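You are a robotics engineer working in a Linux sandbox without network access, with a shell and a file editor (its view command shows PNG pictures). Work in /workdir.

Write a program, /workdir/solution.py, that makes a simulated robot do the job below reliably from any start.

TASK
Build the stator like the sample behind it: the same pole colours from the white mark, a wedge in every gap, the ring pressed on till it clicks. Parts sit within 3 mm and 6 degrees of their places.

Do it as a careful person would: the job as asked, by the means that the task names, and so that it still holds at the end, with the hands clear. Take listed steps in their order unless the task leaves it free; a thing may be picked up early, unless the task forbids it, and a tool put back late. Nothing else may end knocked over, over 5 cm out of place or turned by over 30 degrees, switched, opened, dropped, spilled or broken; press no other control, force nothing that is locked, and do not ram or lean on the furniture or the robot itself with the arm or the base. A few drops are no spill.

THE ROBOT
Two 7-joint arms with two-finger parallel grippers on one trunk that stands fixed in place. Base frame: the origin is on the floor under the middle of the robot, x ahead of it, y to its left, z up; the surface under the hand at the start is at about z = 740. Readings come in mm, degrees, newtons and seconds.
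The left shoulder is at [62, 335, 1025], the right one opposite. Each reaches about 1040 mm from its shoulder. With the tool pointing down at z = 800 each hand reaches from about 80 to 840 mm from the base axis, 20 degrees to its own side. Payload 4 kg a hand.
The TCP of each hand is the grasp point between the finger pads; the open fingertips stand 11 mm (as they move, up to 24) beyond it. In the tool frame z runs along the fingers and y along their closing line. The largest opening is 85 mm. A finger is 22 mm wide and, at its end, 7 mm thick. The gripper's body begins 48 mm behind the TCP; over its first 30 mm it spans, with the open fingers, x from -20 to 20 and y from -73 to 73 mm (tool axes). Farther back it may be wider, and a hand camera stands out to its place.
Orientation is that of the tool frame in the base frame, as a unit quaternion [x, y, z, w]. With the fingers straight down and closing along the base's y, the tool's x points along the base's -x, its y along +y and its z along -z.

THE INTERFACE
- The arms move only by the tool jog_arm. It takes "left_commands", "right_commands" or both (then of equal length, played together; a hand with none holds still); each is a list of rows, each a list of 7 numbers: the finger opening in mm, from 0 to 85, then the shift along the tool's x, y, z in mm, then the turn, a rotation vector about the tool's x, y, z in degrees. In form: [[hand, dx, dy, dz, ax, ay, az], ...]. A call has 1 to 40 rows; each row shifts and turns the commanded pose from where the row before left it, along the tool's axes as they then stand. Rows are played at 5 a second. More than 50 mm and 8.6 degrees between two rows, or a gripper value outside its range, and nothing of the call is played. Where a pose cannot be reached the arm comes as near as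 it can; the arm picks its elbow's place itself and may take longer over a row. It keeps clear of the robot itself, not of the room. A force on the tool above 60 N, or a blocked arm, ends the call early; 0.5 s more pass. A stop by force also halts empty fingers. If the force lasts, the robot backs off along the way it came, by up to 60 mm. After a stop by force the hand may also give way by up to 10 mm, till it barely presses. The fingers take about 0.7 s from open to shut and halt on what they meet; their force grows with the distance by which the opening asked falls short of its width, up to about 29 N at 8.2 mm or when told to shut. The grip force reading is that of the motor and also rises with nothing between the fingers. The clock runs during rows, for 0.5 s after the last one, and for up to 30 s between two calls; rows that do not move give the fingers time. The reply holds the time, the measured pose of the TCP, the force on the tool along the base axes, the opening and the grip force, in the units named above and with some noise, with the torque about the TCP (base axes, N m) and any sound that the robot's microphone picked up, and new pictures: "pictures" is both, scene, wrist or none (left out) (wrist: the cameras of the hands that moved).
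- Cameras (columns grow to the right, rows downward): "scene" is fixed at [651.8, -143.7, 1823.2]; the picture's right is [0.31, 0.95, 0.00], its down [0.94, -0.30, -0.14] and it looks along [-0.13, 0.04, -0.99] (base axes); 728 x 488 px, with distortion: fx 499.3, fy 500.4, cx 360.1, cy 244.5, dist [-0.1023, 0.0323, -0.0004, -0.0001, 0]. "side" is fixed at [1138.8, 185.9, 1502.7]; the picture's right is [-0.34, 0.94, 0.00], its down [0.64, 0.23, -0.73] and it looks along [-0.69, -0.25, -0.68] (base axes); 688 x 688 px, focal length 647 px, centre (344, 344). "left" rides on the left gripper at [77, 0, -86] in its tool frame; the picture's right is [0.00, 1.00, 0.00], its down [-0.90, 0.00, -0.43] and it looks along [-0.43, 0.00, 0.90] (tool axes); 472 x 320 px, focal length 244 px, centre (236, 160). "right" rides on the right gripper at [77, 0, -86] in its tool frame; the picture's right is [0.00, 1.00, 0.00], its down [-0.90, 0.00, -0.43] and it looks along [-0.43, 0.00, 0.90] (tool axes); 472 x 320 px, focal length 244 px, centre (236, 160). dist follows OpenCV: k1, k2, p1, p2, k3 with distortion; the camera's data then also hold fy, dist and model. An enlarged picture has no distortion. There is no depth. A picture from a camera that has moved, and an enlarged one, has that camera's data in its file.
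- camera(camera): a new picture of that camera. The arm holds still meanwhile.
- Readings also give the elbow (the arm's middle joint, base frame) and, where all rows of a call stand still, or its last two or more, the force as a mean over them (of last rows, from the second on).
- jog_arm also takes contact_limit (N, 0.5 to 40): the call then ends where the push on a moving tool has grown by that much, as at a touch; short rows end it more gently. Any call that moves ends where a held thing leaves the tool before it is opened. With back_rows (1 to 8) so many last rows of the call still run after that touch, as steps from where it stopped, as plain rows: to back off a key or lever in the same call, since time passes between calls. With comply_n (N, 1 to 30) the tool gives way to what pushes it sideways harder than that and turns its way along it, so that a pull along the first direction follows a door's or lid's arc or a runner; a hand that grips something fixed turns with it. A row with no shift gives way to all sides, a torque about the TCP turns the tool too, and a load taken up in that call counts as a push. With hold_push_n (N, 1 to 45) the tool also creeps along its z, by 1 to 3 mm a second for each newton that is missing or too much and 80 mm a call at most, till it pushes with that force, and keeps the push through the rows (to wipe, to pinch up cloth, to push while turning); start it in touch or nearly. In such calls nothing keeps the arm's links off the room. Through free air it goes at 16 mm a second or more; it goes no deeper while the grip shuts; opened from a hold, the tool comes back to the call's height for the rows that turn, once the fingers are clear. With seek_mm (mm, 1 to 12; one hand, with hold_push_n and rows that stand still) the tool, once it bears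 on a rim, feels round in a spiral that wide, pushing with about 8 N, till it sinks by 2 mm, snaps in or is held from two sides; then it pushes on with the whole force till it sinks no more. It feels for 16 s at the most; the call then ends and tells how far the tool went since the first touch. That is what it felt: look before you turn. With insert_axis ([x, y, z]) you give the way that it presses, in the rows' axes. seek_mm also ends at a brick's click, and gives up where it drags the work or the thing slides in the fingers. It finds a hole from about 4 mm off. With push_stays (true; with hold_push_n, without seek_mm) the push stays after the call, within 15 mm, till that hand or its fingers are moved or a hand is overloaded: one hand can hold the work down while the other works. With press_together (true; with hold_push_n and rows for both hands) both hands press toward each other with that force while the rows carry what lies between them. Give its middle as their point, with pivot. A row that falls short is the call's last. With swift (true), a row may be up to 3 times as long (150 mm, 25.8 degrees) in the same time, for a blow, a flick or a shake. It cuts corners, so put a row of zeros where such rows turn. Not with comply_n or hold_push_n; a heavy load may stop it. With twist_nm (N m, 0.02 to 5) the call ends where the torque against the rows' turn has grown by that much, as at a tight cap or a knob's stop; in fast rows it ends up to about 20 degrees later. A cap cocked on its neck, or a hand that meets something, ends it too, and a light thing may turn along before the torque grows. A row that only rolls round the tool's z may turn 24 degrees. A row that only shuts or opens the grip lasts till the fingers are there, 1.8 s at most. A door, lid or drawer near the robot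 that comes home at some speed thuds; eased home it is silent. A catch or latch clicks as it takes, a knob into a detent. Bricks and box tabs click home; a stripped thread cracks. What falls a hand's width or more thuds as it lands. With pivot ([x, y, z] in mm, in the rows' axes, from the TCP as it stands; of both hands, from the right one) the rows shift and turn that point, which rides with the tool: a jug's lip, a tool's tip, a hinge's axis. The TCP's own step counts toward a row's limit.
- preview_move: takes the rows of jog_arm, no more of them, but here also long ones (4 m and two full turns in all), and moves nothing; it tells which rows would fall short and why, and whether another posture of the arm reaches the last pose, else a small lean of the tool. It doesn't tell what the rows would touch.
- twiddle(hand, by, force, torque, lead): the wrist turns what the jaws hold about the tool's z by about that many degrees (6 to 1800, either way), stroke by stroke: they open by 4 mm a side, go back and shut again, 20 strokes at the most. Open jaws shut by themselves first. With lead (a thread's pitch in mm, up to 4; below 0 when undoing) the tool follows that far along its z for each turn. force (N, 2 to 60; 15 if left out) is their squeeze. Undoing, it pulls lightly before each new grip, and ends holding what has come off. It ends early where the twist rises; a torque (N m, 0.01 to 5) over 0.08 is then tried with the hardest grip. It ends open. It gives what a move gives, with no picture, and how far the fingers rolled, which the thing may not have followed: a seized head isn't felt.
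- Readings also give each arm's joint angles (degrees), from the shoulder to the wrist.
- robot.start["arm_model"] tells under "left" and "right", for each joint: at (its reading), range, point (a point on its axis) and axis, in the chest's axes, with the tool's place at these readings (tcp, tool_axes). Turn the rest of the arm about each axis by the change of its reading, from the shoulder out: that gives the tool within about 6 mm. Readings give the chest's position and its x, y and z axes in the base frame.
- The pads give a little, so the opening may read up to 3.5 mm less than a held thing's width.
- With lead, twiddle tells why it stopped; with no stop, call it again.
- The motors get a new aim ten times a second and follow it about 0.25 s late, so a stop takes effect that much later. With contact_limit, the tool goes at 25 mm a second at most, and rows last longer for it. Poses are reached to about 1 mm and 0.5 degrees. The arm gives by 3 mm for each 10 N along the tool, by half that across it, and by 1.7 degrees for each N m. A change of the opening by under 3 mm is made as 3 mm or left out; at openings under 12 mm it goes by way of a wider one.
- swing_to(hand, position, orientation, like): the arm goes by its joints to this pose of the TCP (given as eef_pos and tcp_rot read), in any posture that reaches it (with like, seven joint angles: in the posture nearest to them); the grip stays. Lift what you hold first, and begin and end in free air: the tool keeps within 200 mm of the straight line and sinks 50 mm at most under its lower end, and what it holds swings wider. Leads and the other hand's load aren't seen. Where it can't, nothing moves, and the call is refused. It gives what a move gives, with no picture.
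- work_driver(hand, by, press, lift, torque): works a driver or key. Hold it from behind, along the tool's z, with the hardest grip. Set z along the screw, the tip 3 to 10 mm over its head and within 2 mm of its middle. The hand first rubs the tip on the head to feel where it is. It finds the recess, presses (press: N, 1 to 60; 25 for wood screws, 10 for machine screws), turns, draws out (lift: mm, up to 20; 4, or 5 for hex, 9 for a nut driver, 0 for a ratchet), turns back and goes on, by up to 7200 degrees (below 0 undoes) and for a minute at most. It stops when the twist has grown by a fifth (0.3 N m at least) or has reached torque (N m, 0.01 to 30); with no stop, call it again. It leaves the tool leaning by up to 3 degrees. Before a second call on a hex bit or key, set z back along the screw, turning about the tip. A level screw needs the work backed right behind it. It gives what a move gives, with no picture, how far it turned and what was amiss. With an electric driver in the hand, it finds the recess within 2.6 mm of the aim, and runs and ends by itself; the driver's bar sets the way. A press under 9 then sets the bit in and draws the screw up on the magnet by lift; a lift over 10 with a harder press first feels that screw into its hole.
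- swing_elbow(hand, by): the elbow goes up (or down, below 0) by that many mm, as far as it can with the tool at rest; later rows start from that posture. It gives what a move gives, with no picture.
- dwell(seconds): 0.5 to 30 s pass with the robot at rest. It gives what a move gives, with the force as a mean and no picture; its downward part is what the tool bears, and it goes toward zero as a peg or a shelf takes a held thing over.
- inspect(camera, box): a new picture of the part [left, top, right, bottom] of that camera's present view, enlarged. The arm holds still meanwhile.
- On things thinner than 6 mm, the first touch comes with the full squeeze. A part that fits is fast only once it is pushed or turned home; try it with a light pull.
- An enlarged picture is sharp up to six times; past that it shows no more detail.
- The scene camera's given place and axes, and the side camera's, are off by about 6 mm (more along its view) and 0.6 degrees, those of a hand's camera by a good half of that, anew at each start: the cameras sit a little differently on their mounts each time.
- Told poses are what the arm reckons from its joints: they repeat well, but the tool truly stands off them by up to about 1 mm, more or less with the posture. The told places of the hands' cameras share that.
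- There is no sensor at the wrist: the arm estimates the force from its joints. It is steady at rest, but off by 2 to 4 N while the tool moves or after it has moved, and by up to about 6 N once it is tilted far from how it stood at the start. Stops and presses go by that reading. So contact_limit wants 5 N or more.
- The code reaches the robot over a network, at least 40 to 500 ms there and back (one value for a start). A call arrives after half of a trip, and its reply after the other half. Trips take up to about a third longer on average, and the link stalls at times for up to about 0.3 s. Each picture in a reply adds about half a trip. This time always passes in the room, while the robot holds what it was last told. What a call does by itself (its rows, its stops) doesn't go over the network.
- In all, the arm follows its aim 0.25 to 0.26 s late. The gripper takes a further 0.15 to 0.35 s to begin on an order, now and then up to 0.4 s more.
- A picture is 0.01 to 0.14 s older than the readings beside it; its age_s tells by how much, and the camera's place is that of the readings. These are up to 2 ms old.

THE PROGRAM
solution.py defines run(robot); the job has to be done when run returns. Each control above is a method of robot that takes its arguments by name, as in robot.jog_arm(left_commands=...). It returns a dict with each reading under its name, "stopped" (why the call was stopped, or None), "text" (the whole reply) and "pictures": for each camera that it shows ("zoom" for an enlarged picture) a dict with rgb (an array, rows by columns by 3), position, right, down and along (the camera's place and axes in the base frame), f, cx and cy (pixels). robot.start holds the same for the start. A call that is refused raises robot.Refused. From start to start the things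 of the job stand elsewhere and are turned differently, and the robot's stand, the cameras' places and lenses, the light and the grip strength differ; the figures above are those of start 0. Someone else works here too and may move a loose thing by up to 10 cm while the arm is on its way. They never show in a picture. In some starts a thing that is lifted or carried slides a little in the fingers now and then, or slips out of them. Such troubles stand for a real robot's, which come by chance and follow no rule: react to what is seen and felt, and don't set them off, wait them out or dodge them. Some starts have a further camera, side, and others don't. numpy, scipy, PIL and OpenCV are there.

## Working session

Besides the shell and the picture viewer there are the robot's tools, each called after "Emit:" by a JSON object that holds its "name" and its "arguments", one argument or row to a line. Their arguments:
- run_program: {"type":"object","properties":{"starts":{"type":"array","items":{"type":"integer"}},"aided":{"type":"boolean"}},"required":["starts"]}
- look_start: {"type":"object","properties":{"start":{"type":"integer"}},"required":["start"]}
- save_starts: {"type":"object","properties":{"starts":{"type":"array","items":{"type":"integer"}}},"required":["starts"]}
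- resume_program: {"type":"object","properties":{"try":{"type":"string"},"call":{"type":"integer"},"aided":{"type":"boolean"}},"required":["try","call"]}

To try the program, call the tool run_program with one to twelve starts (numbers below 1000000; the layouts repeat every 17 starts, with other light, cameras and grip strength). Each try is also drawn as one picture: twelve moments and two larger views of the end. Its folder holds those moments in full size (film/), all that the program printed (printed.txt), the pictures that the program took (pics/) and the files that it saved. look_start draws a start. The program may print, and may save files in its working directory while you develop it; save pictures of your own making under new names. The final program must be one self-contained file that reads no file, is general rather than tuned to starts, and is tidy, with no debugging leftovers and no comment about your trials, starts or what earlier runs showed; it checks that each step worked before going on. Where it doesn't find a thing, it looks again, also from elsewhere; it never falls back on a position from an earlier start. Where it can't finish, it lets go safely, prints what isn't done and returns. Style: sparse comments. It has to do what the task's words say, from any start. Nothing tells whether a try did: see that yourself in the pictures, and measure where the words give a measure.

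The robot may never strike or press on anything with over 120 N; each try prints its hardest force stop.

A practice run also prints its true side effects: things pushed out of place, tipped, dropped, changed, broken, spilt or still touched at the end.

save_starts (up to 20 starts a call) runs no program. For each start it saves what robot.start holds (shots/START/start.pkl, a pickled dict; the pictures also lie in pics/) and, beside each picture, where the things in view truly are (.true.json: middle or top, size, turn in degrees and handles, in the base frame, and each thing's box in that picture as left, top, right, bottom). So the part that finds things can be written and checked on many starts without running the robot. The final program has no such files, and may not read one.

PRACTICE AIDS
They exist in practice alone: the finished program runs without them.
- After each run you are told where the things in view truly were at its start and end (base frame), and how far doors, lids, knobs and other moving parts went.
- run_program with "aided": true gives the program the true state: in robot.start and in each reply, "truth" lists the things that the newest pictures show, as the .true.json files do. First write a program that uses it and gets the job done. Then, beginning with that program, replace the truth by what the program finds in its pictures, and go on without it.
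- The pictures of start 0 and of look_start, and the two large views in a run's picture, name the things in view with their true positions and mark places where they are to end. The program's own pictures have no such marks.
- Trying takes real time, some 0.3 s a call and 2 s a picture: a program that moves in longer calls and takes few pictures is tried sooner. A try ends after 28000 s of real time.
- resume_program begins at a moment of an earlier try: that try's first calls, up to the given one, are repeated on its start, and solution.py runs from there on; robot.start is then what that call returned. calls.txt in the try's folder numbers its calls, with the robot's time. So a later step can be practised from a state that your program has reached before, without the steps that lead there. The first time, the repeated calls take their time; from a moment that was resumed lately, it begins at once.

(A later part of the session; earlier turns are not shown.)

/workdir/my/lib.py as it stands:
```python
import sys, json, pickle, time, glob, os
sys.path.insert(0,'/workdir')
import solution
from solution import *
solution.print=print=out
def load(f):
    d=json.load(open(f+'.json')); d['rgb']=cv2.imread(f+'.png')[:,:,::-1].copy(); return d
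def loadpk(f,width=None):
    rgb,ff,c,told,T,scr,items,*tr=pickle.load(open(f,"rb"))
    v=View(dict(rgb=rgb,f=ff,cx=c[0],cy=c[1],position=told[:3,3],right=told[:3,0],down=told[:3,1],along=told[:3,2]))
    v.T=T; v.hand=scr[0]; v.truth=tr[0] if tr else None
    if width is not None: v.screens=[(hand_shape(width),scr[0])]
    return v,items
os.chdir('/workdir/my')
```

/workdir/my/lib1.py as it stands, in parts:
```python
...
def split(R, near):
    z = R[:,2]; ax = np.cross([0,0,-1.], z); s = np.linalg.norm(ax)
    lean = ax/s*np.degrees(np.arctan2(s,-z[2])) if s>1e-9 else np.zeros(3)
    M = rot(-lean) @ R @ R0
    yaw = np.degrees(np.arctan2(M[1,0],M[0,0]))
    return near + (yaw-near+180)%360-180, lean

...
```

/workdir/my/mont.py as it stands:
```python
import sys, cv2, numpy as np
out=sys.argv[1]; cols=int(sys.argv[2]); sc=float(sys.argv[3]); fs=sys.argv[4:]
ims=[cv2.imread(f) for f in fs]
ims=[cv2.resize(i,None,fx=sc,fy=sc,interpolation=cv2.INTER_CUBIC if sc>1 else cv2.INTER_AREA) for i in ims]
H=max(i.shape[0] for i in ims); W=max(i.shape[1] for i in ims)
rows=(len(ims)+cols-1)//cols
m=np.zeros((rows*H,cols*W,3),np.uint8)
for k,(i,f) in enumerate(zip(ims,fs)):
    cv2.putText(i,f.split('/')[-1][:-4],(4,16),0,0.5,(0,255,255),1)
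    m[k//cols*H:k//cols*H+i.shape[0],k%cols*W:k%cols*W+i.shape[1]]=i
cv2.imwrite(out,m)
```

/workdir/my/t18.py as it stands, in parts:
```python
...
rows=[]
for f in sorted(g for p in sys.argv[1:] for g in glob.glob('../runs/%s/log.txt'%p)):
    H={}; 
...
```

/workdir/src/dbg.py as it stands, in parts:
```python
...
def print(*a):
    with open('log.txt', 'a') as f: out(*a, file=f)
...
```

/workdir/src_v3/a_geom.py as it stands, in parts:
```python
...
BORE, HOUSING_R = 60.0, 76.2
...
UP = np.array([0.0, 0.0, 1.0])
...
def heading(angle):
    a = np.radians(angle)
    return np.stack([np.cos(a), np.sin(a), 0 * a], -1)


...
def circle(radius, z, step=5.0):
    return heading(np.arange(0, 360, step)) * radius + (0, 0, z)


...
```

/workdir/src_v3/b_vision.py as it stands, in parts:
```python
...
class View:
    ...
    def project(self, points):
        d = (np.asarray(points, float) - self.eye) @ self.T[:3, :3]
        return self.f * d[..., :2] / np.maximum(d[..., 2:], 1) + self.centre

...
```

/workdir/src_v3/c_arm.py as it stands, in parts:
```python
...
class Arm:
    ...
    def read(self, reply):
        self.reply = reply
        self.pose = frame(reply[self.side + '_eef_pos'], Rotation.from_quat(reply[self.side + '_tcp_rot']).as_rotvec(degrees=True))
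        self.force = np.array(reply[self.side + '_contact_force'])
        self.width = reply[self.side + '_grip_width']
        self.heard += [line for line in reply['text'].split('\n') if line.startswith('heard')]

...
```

Emit:
{"name": "run_program", "arguments": {
  "starts": [37,39,42,43,44,46,48,49,53,56],
  "aided": true
}}

```text
start 37: the program ran to its end; ended at 859 s after 372 calls; force stops 0; side effects: none; picture: runs/024_start37/film.png
truly, at the start (base frame, mm): red pole middle [691.0, 189.0, 773.0], turned -62.0 degrees; coil wedge middle [546.0, -156.0, 766.0], turned -103.0 degrees; yellow pole middle [573.0, 131.0, 773.0], turned 29.0 degrees; coil wedge middle [632.0, -365.0, 766.0], turned -34.0 degrees; blue pole middle [525.0, 300.0, 773.0], turned -159.0 degrees; coil wedge middle [636.0, -433.0, 766.0], turned -146.0 degrees; red pole middle [710.0, 315.0, 773.0], turned 65.0 degrees; coil wedge middle [686.0, -192.0, 766.0], turned -1.0 degrees; yellow pole middle [700.0, 79.0, 773.0], turned -174.0 degrees; coil wedge middle [590.0, -206.0, 766.0], turned 104.0 degrees; blue pole middle [484.0, 124.0, 773.0], turned 155.0 degrees; coil wedge middle [606.0, -307.0, 766.0], turned -140.0 degrees; locking ring middle [840.0, -214.0, 756.0], turned -78.0 degrees
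truly, at the end (base frame, mm): red pole middle [607.0, -70.0, 787.0], turned -179.0 degrees; coil wedge middle [608.0, -97.0, 780.0], turned -150.0 degrees; yellow pole middle [631.0, -112.0, 787.0], turned -121.0 degrees; coil wedge middle [655.0, -16.0, 780.0], turned 90.0 degrees; blue pole middle [679.0, -111.0, 787.0], turned -60.0 degrees; coil wedge middle [701.0, -42.0, 780.0], turned 30.0 degrees; red pole middle [703.0, -70.0, 787.0], turned 0.0 degrees; coil wedge middle [609.0, -43.0, 780.0], turned 151.0 degrees; yellow pole middle [679.0, -28.0, 787.0], turned 60.0 degrees; coil wedge middle [655.0, -124.0, 780.0], turned -90.0 degrees; blue pole middle [631.0, -29.0, 787.0], turned 121.0 degrees; coil wedge middle [700.0, -96.0, 780.0], turned -30.0 degrees; locking ring middle [655.0, -70.0, 817.0], turned -90.0 degrees
Done: poles and wedges are seated and the ring has clicked. ['482 wedge slipped out of the', '498 edge is to be seen at 65', '623 wedge slipped out of the', '639 edge is to be seen at 65', '795 ring is not in its seat', '808 ring is not in its seat'] 6

start 39: the program ran to its end; ended at 626 s after 283 calls; force stops 0; side effects: none; picture: runs/024_start39/film.png
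truly, at the start (base frame, mm): red pole middle [667.0, 176.0, 773.0], turned -162.0 degrees; coil wedge middle [583.0, -395.0, 766.0], turned -51.0 degrees; yellow pole middle [518.0, 79.0, 773.0], turned -9.0 degrees; coil wedge middle [480.0, -303.0, 766.0], turned -74.0 degrees; blue pole middle [530.0, 240.0, 773.0], turned -165.0 degrees; coil wedge middle [441.0, -415.0, 766.0], turned -160.0 degrees; red pole middle [605.0, 155.0, 773.0], turned 86.0 degrees; coil wedge middle [455.0, -237.0, 766.0], turned 17.0 degrees; yellow pole middle [671.0, 50.0, 773.0], turned -108.0 degrees; coil wedge middle [527.0, -367.0, 766.0], turned 69.0 degrees; blue pole middle [596.0, 41.0, 773.0], turned 169.0 degrees; coil wedge middle [637.0, -496.0, 766.0], turned 23.0 degrees; locking ring middle [731.0, -294.0, 756.0], turned -50.0 degrees; sample stator middle [845.0, 41.0, 815.0], turned -110.0 degrees
truly, at the end (base frame, mm): red pole middle [557.0, -121.0, 787.0], turned 179.0 degrees; coil wedge middle [606.0, -66.0, 780.0], turned 90.0 degrees; yellow pole middle [581.0, -161.0, 787.0], turned -119.0 degrees; coil wedge middle [652.0, -147.0, 780.0], turned -29.0 degrees; blue pole middle [581.0, -78.0, 787.0], turned 120.0 degrees; coil wedge middle [558.0, -147.0, 780.0], turned -151.0 degrees; red pole middle [652.0, -120.0, 787.0], turned 1.0 degrees; coil wedge middle [605.0, -174.0, 780.0], turned -89.0 degrees; yellow pole middle [629.0, -79.0, 787.0], turned 61.0 degrees; coil wedge middle [652.0, -93.0, 780.0], turned 31.0 degrees; blue pole middle [628.0, -162.0, 787.0], turned -59.0 degrees; coil wedge middle [559.0, -93.0, 780.0], turned 150.0 degrees; locking ring middle [605.0, -120.0, 817.0], turned 90.0 degrees
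Done: poles and wedges are seated and the ring has clicked. [] 0

start 42: the program ran to its end; ended at 731 s after 324 calls; force stops 0; side effects: none; picture: runs/024_start42/film.png
truly, at the start (base frame, mm): red pole middle [674.0, 134.0, 773.0], turned 130.0 degrees; coil wedge middle [477.0, -192.0, 766.0], turned -77.0 degrees; yellow pole middle [392.0, 27.0, 773.0], turned -4.0 degrees; coil wedge middle [397.0, -249.0, 766.0], turned -71.0 degrees; blue pole middle [494.0, 285.0, 773.0], turned 92.0 degrees; coil wedge middle [437.0, -413.0, 766.0], turned 173.0 degrees; red pole middle [716.0, 280.0, 773.0], turned 98.0 degrees; coil wedge middle [561.0, -184.0, 766.0], turned -12.0 degrees; yellow pole middle [570.0, 56.0, 773.0], turned -73.0 degrees; coil wedge middle [529.0, -245.0, 766.0], turned 62.0 degrees; blue pole middle [480.0, 165.0, 773.0], turned -168.0 degrees; coil wedge middle [523.0, -327.0, 766.0], turned -101.0 degrees; locking ring middle [681.0, -339.0, 756.0], turned -61.0 degrees; sample stator middle [820.0, -63.0, 815.0], turned -120.0 degrees
truly, at the end (base frame, mm): red pole middle [508.0, -70.0, 787.0], turned -180.0 degrees; coil wedge middle [601.0, -97.0, 780.0], turned -29.0 degrees; yellow pole middle [531.0, -112.0, 787.0], turned -120.0 degrees; coil wedge middle [509.0, -97.0, 780.0], turned -150.0 degrees; blue pole middle [578.0, -111.0, 787.0], turned -59.0 degrees; coil wedge middle [555.0, -124.0, 780.0], turned -90.0 degrees; red pole middle [603.0, -70.0, 787.0], turned 1.0 degrees; coil wedge middle [508.0, -43.0, 780.0], turned 150.0 degrees; yellow pole middle [579.0, -29.0, 787.0], turned 60.0 degrees; coil wedge middle [555.0, -17.0, 780.0], turned 90.0 degrees; blue pole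 middle [531.0, -28.0, 787.0], turned 120.0 degrees; coil wedge middle [601.0, -44.0, 780.0], turned 30.0 degrees; locking ring middle [555.0, -70.0, 817.0], turned 91.0 degrees
Done: poles and wedges are seated and the ring has clicked. ['153 red pole slipped out of ', '169 ed pole is to be seen at', '350 red pole slipped out of ', '365 ed pole is to be seen at'] 4

start 43: the program ran to its end; ended at 694 s after 314 calls; force stops 0; side effects: none; picture: runs/024_start43/film.png
truly, at the start (base frame, mm): red pole middle [711.0, 107.0, 773.0], turned -120.0 degrees; coil wedge middle [451.0, -185.0, 766.0], turned -152.0 degrees; yellow pole middle [630.0, 182.0, 773.0], turned 4.0 degrees; coil wedge middle [590.0, -283.0, 766.0], turned -36.0 degrees; blue pole middle [444.0, 307.0, 773.0], turned 166.0 degrees; coil wedge middle [473.0, -370.0, 766.0], turned 164.0 degrees; red pole middle [595.0, 331.0, 773.0], turned 44.0 degrees; coil wedge middle [505.0, -258.0, 766.0], turned -38.0 degrees; yellow pole middle [644.0, 119.0, 773.0], turned -92.0 degrees; coil wedge middle [604.0, -373.0, 766.0], turned 89.0 degrees; blue pole middle [447.0, 89.0, 773.0], turned -168.0 degrees; coil wedge middle [615.0, -426.0, 766.0], turned 41.0 degrees; locking ring middle [750.0, -281.0, 756.0], turned -56.0 degrees; sample stator middle [877.0, 2.0, 815.0], turned -62.0 degrees
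truly, at the end (base frame, mm): red pole middle [557.0, -70.0, 787.0], turned 180.0 degrees; coil wedge middle [558.0, -97.0, 780.0], turned -150.0 degrees; yellow pole middle [581.0, -111.0, 787.0], turned -120.0 degrees; coil wedge middle [651.0, -44.0, 780.0], turned 30.0 degrees; blue pole middle [581.0, -29.0, 787.0], turned 120.0 degrees; coil wedge middle [605.0, -124.0, 780.0], turned -90.0 degrees; red pole middle [653.0, -71.0, 787.0], turned 1.0 degrees; coil wedge middle [651.0, -98.0, 780.0], turned -30.0 degrees; yellow pole middle [629.0, -29.0, 787.0], turned 60.0 degrees; coil wedge middle [606.0, -16.0, 780.0], turned 89.0 degrees; blue pole middle [628.0, -112.0, 787.0], turned -59.0 degrees; coil wedge middle [558.0, -43.0, 780.0], turned 149.0 degrees; locking ring middle [605.0, -70.0, 817.0], turned 90.0 degrees
Done: poles and wedges are seated and the ring has clicked. ['232 yellow pole slipped out ', '249 ellow pole is to be seen'] 2

start 44: the program ran to its end; ended at 641 s after 262 calls; force stops 0; side effects: none; picture: runs/024_start44/film.png
truly, at the start (base frame, mm): red pole middle [781.0, 257.0, 773.0], turned -24.0 degrees; coil wedge middle [538.0, -201.0, 766.0], turned -114.0 degrees; yellow pole middle [509.0, 158.0, 773.0], turned 37.0 degrees; coil wedge middle [491.0, -251.0, 766.0], turned 86.0 degrees; blue pole middle [515.0, 269.0, 773.0], turned -15.0 degrees; coil wedge middle [603.0, -401.0, 766.0], turned -153.0 degrees; red pole middle [647.0, 323.0, 773.0], turned 59.0 degrees; coil wedge middle [575.0, -130.0, 766.0], turned -18.0 degrees; yellow pole middle [666.0, 173.0, 773.0], turned 162.0 degrees; coil wedge middle [586.0, -267.0, 766.0], turned -68.0 degrees; blue pole middle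 [649.0, 248.0, 773.0], turned -176.0 degrees; coil wedge middle [540.0, -341.0, 766.0], turned 97.0 degrees; locking ring middle [753.0, -208.0, 756.0], turned -59.0 degrees
truly, at the end (base frame, mm): red pole middle [608.0, -20.0, 787.0], turned -180.0 degrees; coil wedge middle [702.0, -47.0, 780.0], turned -30.0 degrees; yellow pole middle [631.0, -61.0, 787.0], turned -119.0 degrees; coil wedge middle [608.0, -47.0, 780.0], turned -149.0 degrees; blue pole middle [679.0, -61.0, 787.0], turned -60.0 degrees; coil wedge middle [655.0, 33.0, 780.0], turned 90.0 degrees; red pole middle [702.0, -21.0, 787.0], turned 1.0 degrees; coil wedge middle [608.0, 7.0, 780.0], turned 150.0 degrees; yellow pole middle [679.0, 21.0, 787.0], turned 60.0 degrees; coil wedge middle [700.0, 6.0, 780.0], turned 30.0 degrees; blue pole middle [631.0, 21.0, 787.0], turned 120.0 degrees; coil wedge middle [655.0, -74.0, 780.0], turned -90.0 degrees; locking ring middle [655.0, -20.0, 817.0], turned 90.0 degrees
Done: poles and wedges are seated and the ring has clicked. [] 0

start 46: the program ran to its end; ended at 775 s after 328 calls; force stops 0; side effects: none; picture: runs/024_start46/film.png
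truly, at the start (base frame, mm): red pole middle [671.0, 278.0, 773.0], turned -69.0 degrees; coil wedge middle [537.0, -159.0, 766.0], turned -62.0 degrees; yellow pole middle [400.0, 177.0, 773.0], turned 7.0 degrees; coil wedge middle [431.0, -267.0, 766.0], turned -22.0 degrees; blue pole middle [410.0, 270.0, 773.0], turned -146.0 degrees; coil wedge middle [551.0, -300.0, 766.0], turned 108.0 degrees; red pole middle [517.0, 203.0, 773.0], turned -12.0 degrees; coil wedge middle [473.0, -166.0, 766.0], turned -29.0 degrees; yellow pole middle [624.0, 187.0, 773.0], turned -81.0 degrees; coil wedge middle [410.0, -194.0, 766.0], turned 76.0 degrees; blue pole middle [601.0, 272.0, 773.0], turned 37.0 degrees; coil wedge middle [496.0, -318.0, 766.0], turned -128.0 degrees; locking ring middle [699.0, -206.0, 756.0], turned -69.0 degrees
truly, at the end (base frame, mm): red pole middle [508.0, -20.0, 787.0], turned 180.0 degrees; coil wedge middle [555.0, 34.0, 780.0], turned 91.0 degrees; yellow pole middle [531.0, -61.0, 787.0], turned -119.0 degrees; coil wedge middle [555.0, -74.0, 780.0], turned -89.0 degrees; blue pole middle [578.0, -62.0, 787.0], turned -59.0 degrees; coil wedge middle [509.0, 7.0, 780.0], turned 150.0 degrees; red pole middle [603.0, -20.0, 787.0], turned 0.0 degrees; coil wedge middle [601.0, 6.0, 780.0], turned 30.0 degrees; yellow pole middle [579.0, 21.0, 787.0], turned 61.0 degrees; coil wedge middle [508.0, -47.0, 780.0], turned -150.0 degrees; blue pole middle [531.0, 21.0, 787.0], turned 120.0 degrees; coil wedge middle [600.0, -47.0, 780.0], turned -29.0 degrees; locking ring middle [555.0, -20.0, 817.0], turned 90.0 degrees
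Done: poles and wedges are seated and the ring has clicked. ['499 wedge slipped out of the', '515 edge is to be seen at 55', '654 wedge slipped out of the', '669 edge is to be seen at 55'] 4

start 48: the program ran to its end; ended at 749 s after 324 calls; force stops 0; side effects: none; picture: runs/024_start48/film.png
truly, at the start (base frame, mm): red pole middle [712.0, 163.0, 773.0], turned -51.0 degrees; coil wedge middle [515.0, -314.0, 766.0], turned -58.0 degrees; yellow pole middle [499.0, -15.0, 773.0], turned 24.0 degrees; coil wedge middle [508.0, -393.0, 766.0], turned -20.0 degrees; blue pole middle [500.0, 153.0, 773.0], turned -162.0 degrees; coil wedge middle [597.0, -500.0, 766.0], turned 167.0 degrees; red pole middle [666.0, 228.0, 773.0], turned 102.0 degrees; coil wedge middle [649.0, -322.0, 766.0], turned -106.0 degrees; yellow pole middle [602.0, 75.0, 773.0], turned -55.0 degrees; coil wedge middle [565.0, -351.0, 766.0], turned 116.0 degrees; blue pole middle [530.0, 63.0, 773.0], turned -174.0 degrees; coil wedge middle [673.0, -407.0, 766.0], turned 76.0 degrees; locking ring middle [849.0, -299.0, 756.0], turned -44.0 degrees
truly, at the end (base frame, mm): red pole middle [608.0, -120.0, 787.0], turned -180.0 degrees; coil wedge middle [655.0, -174.0, 780.0], turned -90.0 degrees; yellow pole middle [679.0, -79.0, 787.0], turned 60.0 degrees; coil wedge middle [608.0, -146.0, 780.0], turned -150.0 degrees; blue pole middle [631.0, -79.0, 787.0], turned 120.0 degrees; coil wedge middle [702.0, -94.0, 780.0], turned 29.0 degrees; red pole middle [703.0, -120.0, 787.0], turned -1.0 degrees; coil wedge middle [655.0, -67.0, 780.0], turned 90.0 degrees; yellow pole middle [631.0, -161.0, 787.0], turned -119.0 degrees; coil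 wedge middle [701.0, -147.0, 780.0], turned -30.0 degrees; blue pole middle [679.0, -162.0, 787.0], turned -60.0 degrees; coil wedge middle [608.0, -93.0, 780.0], turned 152.0 degrees; locking ring middle [655.0, -120.0, 817.0], turned 90.0 degrees
Done: poles and wedges are seated and the ring has clicked. ['220 yellow pole slipped out ', '238 ellow pole is to be seen', '375 blue pole slipped out of', '391 lue pole is to be seen a', '484 edge is to be seen at 43'] 5

start 49: the program ran to its end; ended at 810 s after 350 calls; force stops 0; side effects: none; picture: runs/024_start49/film.png
truly, at the start (base frame, mm): red pole middle [710.0, 181.0, 773.0], turned -101.0 degrees; coil wedge middle [529.0, -260.0, 766.0], turned -85.0 degrees; yellow pole middle [605.0, 96.0, 773.0], turned 41.0 degrees; coil wedge middle [485.0, -332.0, 766.0], turned -57.0 degrees; blue pole middle [642.0, 187.0, 773.0], turned 173.0 degrees; coil wedge middle [638.0, -312.0, 766.0], turned -160.0 degrees; red pole middle [633.0, 320.0, 773.0], turned -131.0 degrees; coil wedge middle [583.0, -273.0, 766.0], turned -35.0 degrees; yellow pole middle [742.0, 110.0, 773.0], turned -97.0 degrees; coil wedge middle [555.0, -214.0, 766.0], turned 167.0 degrees; blue pole middle [526.0, 81.0, 773.0], turned 136.0 degrees; coil wedge middle [678.0, -396.0, 766.0], turned -120.0 degrees; locking ring middle [858.0, -294.0, 756.0], turned -50.0 degrees
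truly, at the end (base frame, mm): red pole middle [703.0, -70.0, 787.0], turned 0.0 degrees; coil wedge middle [655.0, -124.0, 780.0], turned -90.0 degrees; yellow pole middle [631.0, -111.0, 787.0], turned -120.0 degrees; coil wedge middle [609.0, -96.0, 780.0], turned -150.0 degrees; blue pole middle [679.0, -111.0, 787.0], turned -60.0 degrees; coil wedge middle [656.0, -16.0, 780.0], turned 90.0 degrees; red pole middle [607.0, -70.0, 787.0], turned 180.0 degrees; coil wedge middle [702.0, -43.0, 780.0], turned 30.0 degrees; yellow pole middle [679.0, -29.0, 787.0], turned 60.0 degrees; coil wedge middle [701.0, -97.0, 780.0], turned -30.0 degrees; blue pole middle [631.0, -29.0, 787.0], turned 120.0 degrees; coil wedge middle [609.0, -43.0, 780.0], turned 150.0 degrees; locking ring middle [655.0, -70.0, 817.0], turned -90.0 degrees
Done: poles and wedges are seated and the ring has clicked. ['726 ing is to be seen at 654', '745 ring is no longer where '] 2

start 53: the program ran to its end; ended at 619 s after 265 calls; force stops 0; side effects: none; picture: runs/024_start53/film.png
truly, at the start (base frame, mm): red pole middle [605.0, 231.0, 773.0], turned -109.0 degrees; coil wedge middle [391.0, -169.0, 766.0], turned 96.0 degrees; yellow pole middle [413.0, 184.0, 773.0], turned 44.0 degrees; coil wedge middle [395.0, -219.0, 766.0], turned -49.0 degrees; blue pole middle [407.0, 348.0, 773.0], turned -156.0 degrees; coil wedge middle [409.0, -288.0, 766.0], turned 156.0 degrees; red pole middle [650.0, 361.0, 773.0], turned 69.0 degrees; coil wedge middle [462.0, -147.0, 766.0], turned -21.0 degrees; yellow pole middle [634.0, 140.0, 773.0], turned -71.0 degrees; coil wedge middle [476.0, -263.0, 766.0], turned -101.0 degrees; blue pole middle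 [411.0, 261.0, 773.0], turned -167.0 degrees; coil wedge middle [542.0, -242.0, 766.0], turned -142.0 degrees; locking ring middle [679.0, -287.0, 756.0], turned -84.0 degrees
truly, at the end (base frame, mm): red pole middle [603.0, -20.0, 787.0], turned 0.0 degrees; coil wedge middle [601.0, -47.0, 780.0], turned -30.0 degrees; yellow pole middle [531.0, -61.0, 787.0], turned -120.0 degrees; coil wedge middle [508.0, -46.0, 780.0], turned -150.0 degrees; blue pole middle [578.0, -61.0, 787.0], turned -59.0 degrees; coil wedge middle [555.0, -74.0, 780.0], turned -89.0 degrees; red pole middle [507.0, -20.0, 787.0], turned -180.0 degrees; coil wedge middle [555.0, 34.0, 780.0], turned 90.0 degrees; yellow pole middle [579.0, 21.0, 787.0], turned 60.0 degrees; coil wedge middle [601.0, 7.0, 780.0], turned 30.0 degrees; blue pole middle [532.0, 21.0, 787.0], turned 120.0 degrees; coil wedge middle [509.0, 7.0, 780.0], turned 150.0 degrees; locking ring middle [555.0, -20.0, 817.0], turned 91.0 degrees
Done: poles and wedges are seated and the ring has clicked. [] 0

start 56: the program ran to its end; ended at 650 s after 284 calls; force stops 0; side effects: none; picture: runs/024_start56/film.png
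truly, at the start (base frame, mm): red pole middle [667.0, 176.0, 773.0], turned -162.0 degrees; coil wedge middle [583.0, -395.0, 766.0], turned -51.0 degrees; yellow pole middle [518.0, 79.0, 773.0], turned -9.0 degrees; coil wedge middle [480.0, -303.0, 766.0], turned -74.0 degrees; blue pole middle [530.0, 240.0, 773.0], turned -165.0 degrees; coil wedge middle [441.0, -415.0, 766.0], turned -160.0 degrees; red pole middle [605.0, 155.0, 773.0], turned 86.0 degrees; coil wedge middle [455.0, -237.0, 766.0], turned 17.0 degrees; yellow pole middle [671.0, 50.0, 773.0], turned -108.0 degrees; coil wedge middle [527.0, -367.0, 766.0], turned 69.0 degrees; blue pole middle [596.0, 41.0, 773.0], turned 169.0 degrees; coil wedge middle [637.0, -496.0, 766.0], turned 23.0 degrees; locking ring middle [731.0, -294.0, 756.0], turned -50.0 degrees
truly, at the end (base frame, mm): red pole middle [557.0, -120.0, 787.0], turned 180.0 degrees; coil wedge middle [604.0, -66.0, 780.0], turned 90.0 degrees; yellow pole middle [581.0, -161.0, 787.0], turned -120.0 degrees; coil wedge middle [652.0, -147.0, 780.0], turned -30.0 degrees; blue pole middle [581.0, -79.0, 787.0], turned 120.0 degrees; coil wedge middle [558.0, -147.0, 780.0], turned -151.0 degrees; red pole middle [653.0, -120.0, 787.0], turned 0.0 degrees; coil wedge middle [605.0, -174.0, 780.0], turned -90.0 degrees; yellow pole middle [629.0, -79.0, 787.0], turned 60.0 degrees; coil wedge middle [651.0, -93.0, 780.0], turned 31.0 degrees; blue pole middle [629.0, -162.0, 787.0], turned -60.0 degrees; coil wedge middle [558.0, -93.0, 780.0], turned 150.0 degrees; locking ring middle [605.0, -120.0, 817.0], turned 90.0 degrees
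Done: poles and wedges are seated and the ring has clicked. [] 0
```

```bash
cd /workdir; for s in 37 49; do sed -n '/^ring to/,$p' runs/024_start$s/log.txt | grep -v -E "^ +(held|found|predicted|tail)|^   (view|off)" | cut -c1-190; echo; done; cd my; python t18.py '024_*'; grep -h "entry" ../runs/024_*/log.txt | python -c "
import sys,numpy as np
a=np.array([eval(l.split('entry')[1]) for l in sys.stdin]); print(a[:,[0,1,3,4,5]].std(0), abs(a[:,[0,1,3,4,5]]).max(0))"
```

```text
ring to 90 by right from [ 841. -212.] t 768.2
  locate ring [841.14, -214.14, 741.69, -0.01, -0.01, 101.86] 0.78 ERR [1.1, -0.1, 1.2] 180 tilt 0
      -> 78 ring
  plan right 3.4 w 14.0 tilt 16 16 twist -18 -55 goal [655. -70. 801.] 0
  hover [840.67, -214.89, 742.34, -0.03, 0.0, 101.34] 0.87 1.0 ERR [0.7, -0.9, 1.8] 179 tilt 0
      -> 79 hover
  grip True 14.0 [-0.2 -0.8 -1.3] [-0.42, 0.93, -1.12, 0.05, -0.19, 0.12] 783.2
  measure [-0.75, 0.52, 0.83, -0.19, 0.67, -0.03] 0.79 H [0.01, 0.29, 0.07, 0.0, 0.0, -0.02] 0.78 14.0 [-0.2 -0.6 -0.4] ERR [-0.0, 0.7, 2.9] -180 tilt 0
      -> 80 held
  entry [0.09, -0.13, 24.36, -0.26, 0.28, -0.48]
  down True 2 [0.68, 0.38, 3.67, -0.03, 0.14, 0.23] [0.2 2.9 2. ] 14.0
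  seated [0.2, 0.18, 4.63, -0.19, -0.28, 0.16] 0.84 2 ERR [0.5, -0.2, 3.4] -1 tilt 0 []
      -> 81 seated
TROUBLE the ring is not in its seat [(33.3, []), (24.1, [])]
survey [6. 6.] [938.  61.] [('w', 421, 121), ('w', 424, 368), ('w', 421, 286), ('w', 424, -14)]
ring to 90 by right from [655. -70.] t 800.3
  seated [0.06, -0.01, 4.59, -0.22, -0.04, -0.2] 0.79 12 ERR [0.4, -0.1, 3.4] -1 tilt 0 []
      -> 82 seated
  seated [-0.03, -0.17, 7.22, -0.03, -0.01, 0.03] 0.8 12 ERR [0.1, -0.1, 6.0] -1 tilt 0 []
      -> 83 seated
TROUBLE the ring is not in its seat [(33.3, []), (85.1, [])]
survey [6. 6.] [938.  61.] [('w', 424, 131), ('w', 426, 354), ('w', 421, -12)]
ring to 90 by left from [655. -70.] t 735.8
  seated [0.14, 0.18, 1.91, -0.04, -0.14, 0.45] 0.77 12 ERR [0.6, 0.5, 1.6] -0 tilt 0 []
      -> 84 seated
  seated [0.07, 0.22, 2.28, 0.2, -0.26, 0.38] 0.77 12 ERR [0.6, 0.6, 2.0] -1 tilt 0 []
      -> 85 seated
heard [[], []]
  press right 6 -117
  press left 12 110
  touch left [656.    6.6 860.2] [-0.6  0.8  2. ]
  touch right [ 655.6 -144.6  859.4] [ 0.5 -0.2  0.8]
  push 22 left [656.8   6.6 857. ] [-7.1  7.5 20.9] ['heard: snap']
  push 22 right [ 655.7 -144.3  856.3] [-5.6 -3.  22. ] ['heard: snap']
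Done: poles and wedges are seated and the ring has clicked.

ring to 90 by right from [655. -70.] t 717.6
  seated [0.12, -0.05, 0.14, -0.09, -0.12, -0.22] 0.35 12 ERR [-203.1, 224.0, 60.5] -40 tilt 0 []
      -> 71 seated
  locate ring [680.29, -62.67, 786.85, 14.54, -21.75, -22.09] 0.38 0.01 ERR [-182.5, 230.4, 40.4] 24 tilt 0
      -> 72 find
TROUBLE no ring is to be seen at 654, -69 [(50.5, []), (85.1, [])]
survey [ 4. -2.] [920.  25.] [('w', 386, -110), ('r', 862, -292)]
ring to 90 by right from [ 862. -292.] t 732.5
  locate ring [857.54, -293.8, 740.11, 0.02, 0.04, 130.13] 0.83 ERR [-0.5, 0.2, -0.4] -180 tilt 0
      -> 73 ring
  plan right 2.5 w 14.0 tilt 16 16 twist 27 -55 goal [655. -70. 801.] 0
  hover [857.67, -294.02, 740.12, 0.02, 0.04, 130.11] 0.24 1.0 ERR [-48.3, -16.0, -0.4] 179 tilt 0
      -> 74 hover
TROUBLE the ring is no longer where it was seen [(50.5, []), (29.7, [])]
survey [ 4. -2.] [920.  25.] [('w', 386, -110), ('r', 909, -277)]
ring to 90 by right from [ 909. -277.] t 749.8
  locate ring [905.96, -277.99, 740.32, 0.01, 0.03, 131.73] 0.88 ERR [-0.0, 0.0, -0.2] -179 tilt 0
      -> 75 ring
  plan right 4.8 w 14.0 tilt 24 24 twist 33 -67 goal [655. -70. 801.] 0
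  hover [906.14, -278.08, 740.18, 0.0, 0.04, 131.33] 0.88 1.0 ERR [0.1, -0.1, -0.3] -180 tilt 0
      -> 76 hover
  grip True 13.9 [1.  0.3 0.7] [0.87, 1.85, -0.14, -0.26, -0.24, 0.37] 766.6
  measure [-1.3, 0.05, -0.71, -0.27, 1.0, 0.09] 0.62 H [0.04, 0.18, 0.03, 0.0, 0.0, -0.0] 0.94 13.9 [ 0.5  1.1 -1.3] ERR [0.6, 1.0, -0.7] 180 tilt 0
      -> 77 held
  entry [0.23, -0.7, 24.48, -0.2, -0.02, -0.12]
  down True 2 [0.62, 0.14, 2.23, 0.02, -0.2, 0.16] [ 1.9  3.9 -0.2] 13.9
  seated [0.16, -0.05, 2.61, 0.05, 0.06, 0.19] 0.8 12 ERR [-0.1, -0.1, 1.0] 0 tilt 0 []
      -> 78 seated
heard [[], []]
  press right 6 -117
  press left 12 110
  touch left [654.    7.1 858.9] [0.  0.1 0.6]
  touch right [ 653.8 -143.6  858.7] [0.8 0.6 1.2]
  push 22 left [655.1   6.7 856.4] [-7.7  8.2 20.1] ['heard: snap']
  push 22 right [ 654.5 -143.4  856.2] [-5.  -3.8 21.3] ['heard: snap']
Done: poles and wedges are seated and the ring has clicked.

pole 68 first 60 first ok 55 rel radial -0.83 0.36 tang 1.05
   024_start37 yellow 1 left 24.8 8 -156 -120 False 39.67 -0.7 -2.7 0 1 0.41 -1.25
   024_start39 red 1 left 24.8 0 -33 -180 False 37.43 -0.6 0.1 -1 0 -0.56 0.41
   024_start39 red 2 left 24.8 0 -33 -180 False 37.02 -0.6 0.1 -1 0 -0.97 0.28
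   024_start42 blue 1 left 24.8 0 -97 120 False 38.9 -0.4 1.2 0 1 -0.03 0.8
   024_start42 blue 2 left 24.8 0 -97 120 False 37.4 -0.4 1.2 0 1 -0.35 1.14
   024_start49 yellow 1 left 24.8 8 -156 -120 False 37.18 -0.7 -0.6 0 1 0.42 -0.27
   024_start53 red 1 left 24.8 8 131 0 False 37.86 -1.0 1.7 0 0 0.56 0.53
   024_start53 red 2 left 24.8 8 131 0 False 38.08 -1.0 1.7 0 0 0.54 0.26
wedge 61 first 60 first ok 59 rel radial -0.1 0.94 tang 0.55
   024_start39 wedge 1 right 23.2 0 -92 -90 False 64.08 0.8 -0.2 -1 0 -0.56 0.4
ring 10 first 10 first ok 10 rel radial 0.03 0.49 tang 0.62
[0.51854102 0.6113846  0.19583275 0.21136951 0.20695689] [1.82 2.26 0.45 0.67 0.57]
```

```bash
cd /workdir; grep -h -E "^(left|right) housing" runs/024_*/log.txt | cut -c1-140; grep -E "^  (measure|seated)" runs/024_start37/log.txt | sed -E 's/\[[^]]*\] ([0-9.]+) H/\1 H/' | cut -c1-150 | tail -16; python my/mont.py my/m1.jpg 2 1 runs/024_start37/d08{1,3}*.jpg; sed -n '/^wedge to/,$p' runs/024_start49/log.txt | grep -E "^survey" | head -3;  grep -E "^survey" runs/024_start49/log.txt | head -1
```

```text
left housing [655.39, -69.36, 807.98, 0.04, -0.01, 0.06] 0.78 mount [-3.97, -1.7, 1.05, 0.01, -0.13, -0.15]
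right housing [655.3, -70.08, 807.11, 0.03, 0.02, 0.29] 0.75 mount [1.85, -0.29, 6.52, 0.03, -0.13, -0.03]
left housing [605.48, -120.94, 806.67, -0.05, -0.02, -0.04] 0.94 mount [2.71, 4.03, -2.36, 0.1, -0.08, -0.01]
right housing [605.35, -120.21, 807.02, -0.07, -0.07, -0.08] 0.94 mount [-1.59, 3.92, 6.04, 0.11, -0.12, -0.04]
left housing [555.4, -69.25, 806.3, 0.0, -0.01, -0.12] 0.92 mount [0.82, 1.72, -7.18, -0.17, -0.19, -0.09]
right housing [554.58, -69.06, 806.43, 0.01, -0.03, 0.41] 0.93 mount [0.12, -3.1, -0.56, -0.14, -0.06, 0.01]
left housing [605.13, -70.19, 807.15, 0.02, -0.01, 0.03] 0.83 mount [0.72, -0.61, 1.28, 0.21, -0.12, -0.11]
right housing [604.9, -70.33, 806.98, 0.03, 0.0, -0.01] 0.85 mount [-2.21, 1.98, -0.98, -0.15, 0.1, 0.03]
left housing [654.97, -20.61, 806.59, 0.01, -0.01, -0.13] 0.92 mount [1.52, -2.27, -6.23, 0.1, -0.11, -0.08]
right housing [654.9, -18.99, 805.62, 0.03, -0.02, 0.33] 0.92 mount [2.23, -1.68, -1.28, 0.17, -0.03, 0.03]
left housing [555.17, -20.07, 807.13, 0.04, -0.04, 0.0] 0.84 mount [4.97, 2.6, 3.16, -0.03, -0.08, -0.04]
right housing [555.12, -20.39, 806.68, 0.1, -0.0, -0.11] 0.95 mount [3.16, -0.02, -4.64, -0.14, -0.04, -0.04]
left housing [655.26, -119.81, 807.0, 0.05, -0.02, 0.03] 0.8 mount [-0.35, -2.44, -0.59, 0.12, 0.16, -0.11]
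right housing [655.03, -119.85, 807.49, 0.08, -0.04, -0.26] 0.85 mount [2.43, -3.7, 4.38, 0.09, 0.25, 0.14]
left housing [655.1, -69.43, 806.96, 0.01, 0.02, 0.35] 0.93 mount [0.36, 1.37, 0.77, 0.02, -0.24, -0.08]
right housing [654.93, -69.94, 806.65, 0.01, 0.04, 0.04] 0.85 mount [0.95, -1.94, -1.6, -0.28, -0.04, -0.16]
left housing [554.75, -19.89, 807.12, 0.05, 0.0, -0.33] 0.77 mount [2.7, 1.32, 2.22, -0.0, -0.17, -0.05]
right housing [555.22, -20.03, 806.55, 0.09, 0.01, -0.2] 0.88 mount [0.95, 0.92, -7.41, -0.22, -0.21, -0.13]
left housing [604.6, -119.19, 807.23, 0.07, 0.04, 0.6] 0.87 mount [-3.73, -0.92, 3.16, 0.24, -0.27, -0.22]
right housing [604.78, -119.5, 807.33, 0.11, 0.03, 0.22] 0.84 mount [-3.31, 1.26, 1.66, -0.08, 0.18, 0.11]
  seated [0.03, -0.05, 0.6, 0.11, 0.04, 0.01] 0.95 1 ERR [-44.9, 79.6, 0.7] 120 tilt 0 []
  seated [-0.01, -0.03, 0.05, 0.05, -0.03, 0.08] 0.86 1 ERR [0.8, 53.5, 0.2] -60 tilt 0 []
  measure 0.82 H [0.14, 0.38, 0.52, -0.01, -0.0, -0.04] 0.76 22.7 [ 0.3 -2.3 -1.7] ERR [0.7, -0.4, 1.7] -1 tilt 1
  seated [0.0, -0.09, 0.91, 0.15, 0.02, -0.01] 0.99 1 ERR [0.7, -1.2, 1.0] 0 tilt 0 []
  seated [0.1, -0.02, 0.19, 0.02, 0.18, 0.05] 0.94 1 ERR [-46.0, 25.7, 0.3] 60 tilt 0 []
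  seated [0.1, -0.01, 0.28, -0.0, 0.19, -0.01] 0.95 1 ERR [0.6, 53.6, 0.4] -60 tilt 0 []
  measure 0.85 H [0.07, 0.49, -0.14, 0.0, -0.0, -0.02] 0.74 22.7 [-0.4 -0.3  0.3] ERR [0.4, -0.2, 1.2] 0 tilt 0
  seated [0.06, 0.11, 0.35, -0.2, 0.09, -0.01] 0.99 1 ERR [0.1, 0.4, 1.4] 0 tilt 0 []
  measure 0.84 H [-0.36, 0.28, 0.27, -0.01, -0.0, 0.09] 0.68 22.7 [ 0.7  0.2 -2. ] ERR [1.0, -0.0, 1.0] -0 tilt 1
  seated [-0.08, -0.12, 0.31, 0.25, -0.13, 0.03] 0.94 1 ERR [-0.0, -0.4, 0.5] -1 tilt 0 []
  measure 0.79 H [0.01, 0.29, 0.07, 0.0, 0.0, -0.02] 0.78 14.0 [-0.2 -0.6 -0.4] ERR [-0.0, 0.7, 2.9] -180 tilt 0
  seated [0.2, 0.18, 4.63, -0.19, -0.28, 0.16] 0.84 2 ERR [0.5, -0.2, 3.4] -1 tilt 0 []
  seated [0.06, -0.01, 4.59, -0.22, -0.04, -0.2] 0.79 12 ERR [0.4, -0.1, 3.4] -1 tilt 0 []
  seated [-0.03, -0.17, 7.22, -0.03, -0.01, 0.03] 0.8 12 ERR [0.1, -0.1, 6.0] -1 tilt 0 []
  seated [0.14, 0.18, 1.91, -0.04, -0.14, 0.45] 0.77 12 ERR [0.6, 0.5, 1.6] -0 tilt 0 []
  seated [0.07, 0.22, 2.28, 0.2, -0.26, 0.38] 0.77 12 ERR [0.6, 0.6, 2.0] -1 tilt 0 []
survey [ 4. -2.] [920.  25.] [('w', 386, -110), ('r', 862, -292)]
survey [ 4. -2.] [920.  25.] [('w', 386, -110), ('r', 909, -277)]
survey [ 4. -2.] [919.  26.] [('r', 709, 188), ('r', 642, 328), ('r', 632, 293), ('y', 742, 113), ('y', 606, 100), ('b', 644, 186), ('b', 526, 86), ('w', 489, -330), ('w', 679, -394), ('w', 534, -262), ('w', 559, -214), ('w', 639, -312), ('w', 589, -272), ('w', 386, -110), ('r', 862, -292)]
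```

View /workdir/my/m1.jpg

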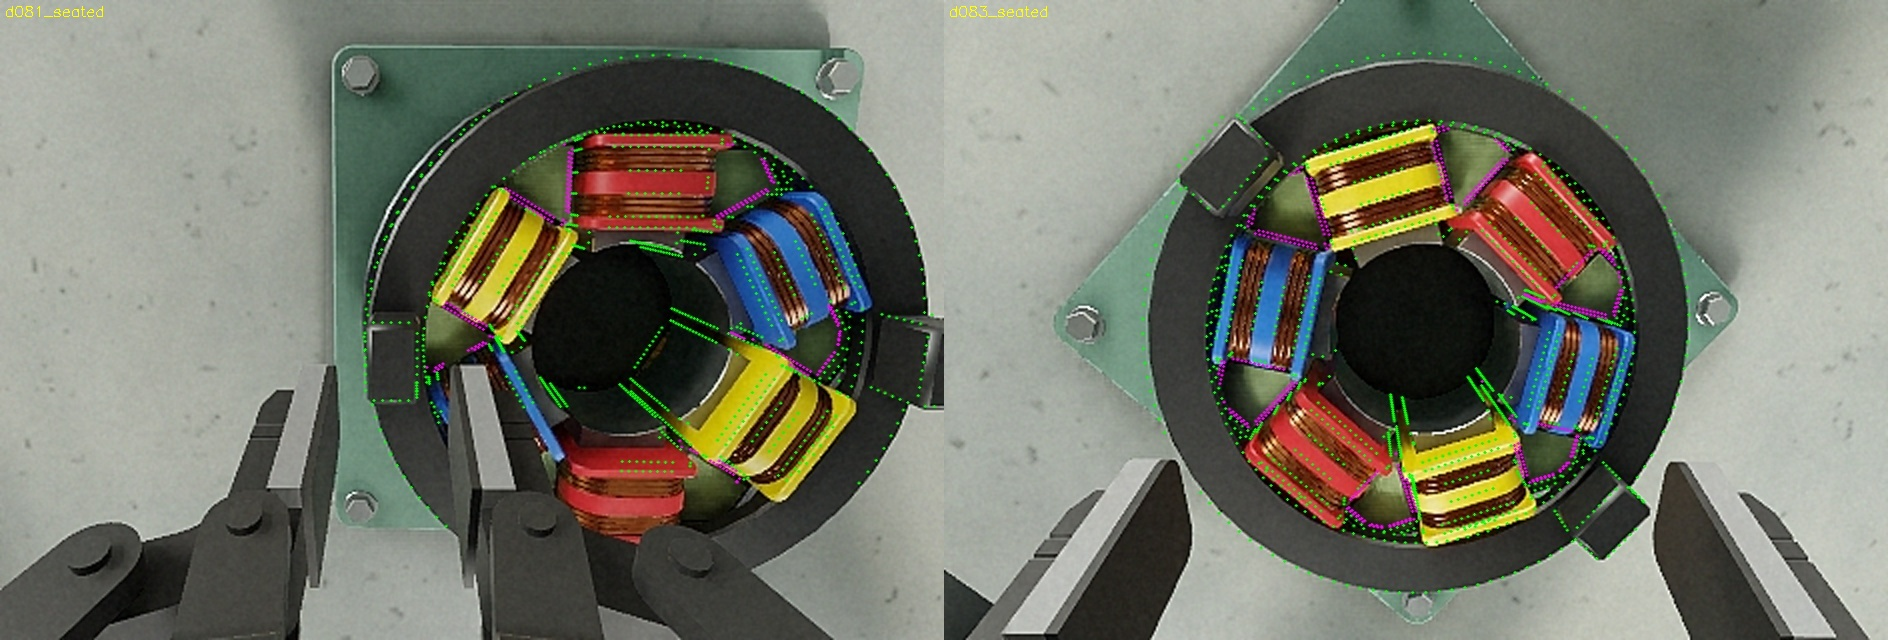

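```bash
cd /workdir/my && cat > t20.py <<'EOF'
from lib import *
import re
tiles=[]
for d in sys.argv[1:]:
    log=open('../runs/%s/log.txt'%d).read()
    mk=float(re.findall(r'^mark ([-\d.]+)',log,re.M)[-1]); sm=float(re.findall(r'^sample .* ([-\d.]+)$',log,re.M)[-1]); cols=eval(re.findall(r"^\['.*\]$",log,re.M)[0])
    v,(H,)=loadpk(sorted(glob.glob('../runs/%s/d*_mark.pkl'%d))[-1]); a=v.rgb[:,:,::-1].copy()
    c=H[:3,3]; u=v.project(c+heading(mk)*HOUSING_R-20*UP); cv2.circle(a,tuple(int(x) for x in u),26,(255,0,255),1)
    st=pickle.load(open('../runs/%s/state12.pkl'%d,'rb'))
    for k,seat in st['seated'][:6]:
        u=v.project((st['housing']['left']@seat)[:3,3]+53*UP); cv2.putText(a,k[0].upper(),(int(u[0])-8,int(u[1])+8),0,0.8,(255,255,255),2)
    v,(R,)=loadpk(sorted(glob.glob('../runs/%s/d*_sample.pkl'%d))[-1]); b=v.rgb[:,:,::-1].copy()
    u=v.project(R[:3,3]+heading(sm)*HOUSING_R-14*UP); cv2.circle(b,tuple(int(x) for x in u),22,(255,0,255),1)
    cv2.putText(a,d,(3,14),0,0.5,(0,255,255))
    tiles.append(cv2.resize(np.hstack([a,b]),None,fx=0.66,fy=0.66,interpolation=cv2.INTER_AREA))
while len(tiles)%3: tiles.append(tiles[0]*0)
cv2.imwrite('m1.jpg',np.vstack([np.hstack(tiles[i:i+3]) for i in range(0,len(tiles),3)]))
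EOF
python t20.py 022_start{0,1,2} 024_start37 022_start4 024_start39 022_start{6,7} 024_start{42,43,44} 022_start11 024_start46 022_start13 024_start{48,49} 022_start16
```

```text
(no output)
```

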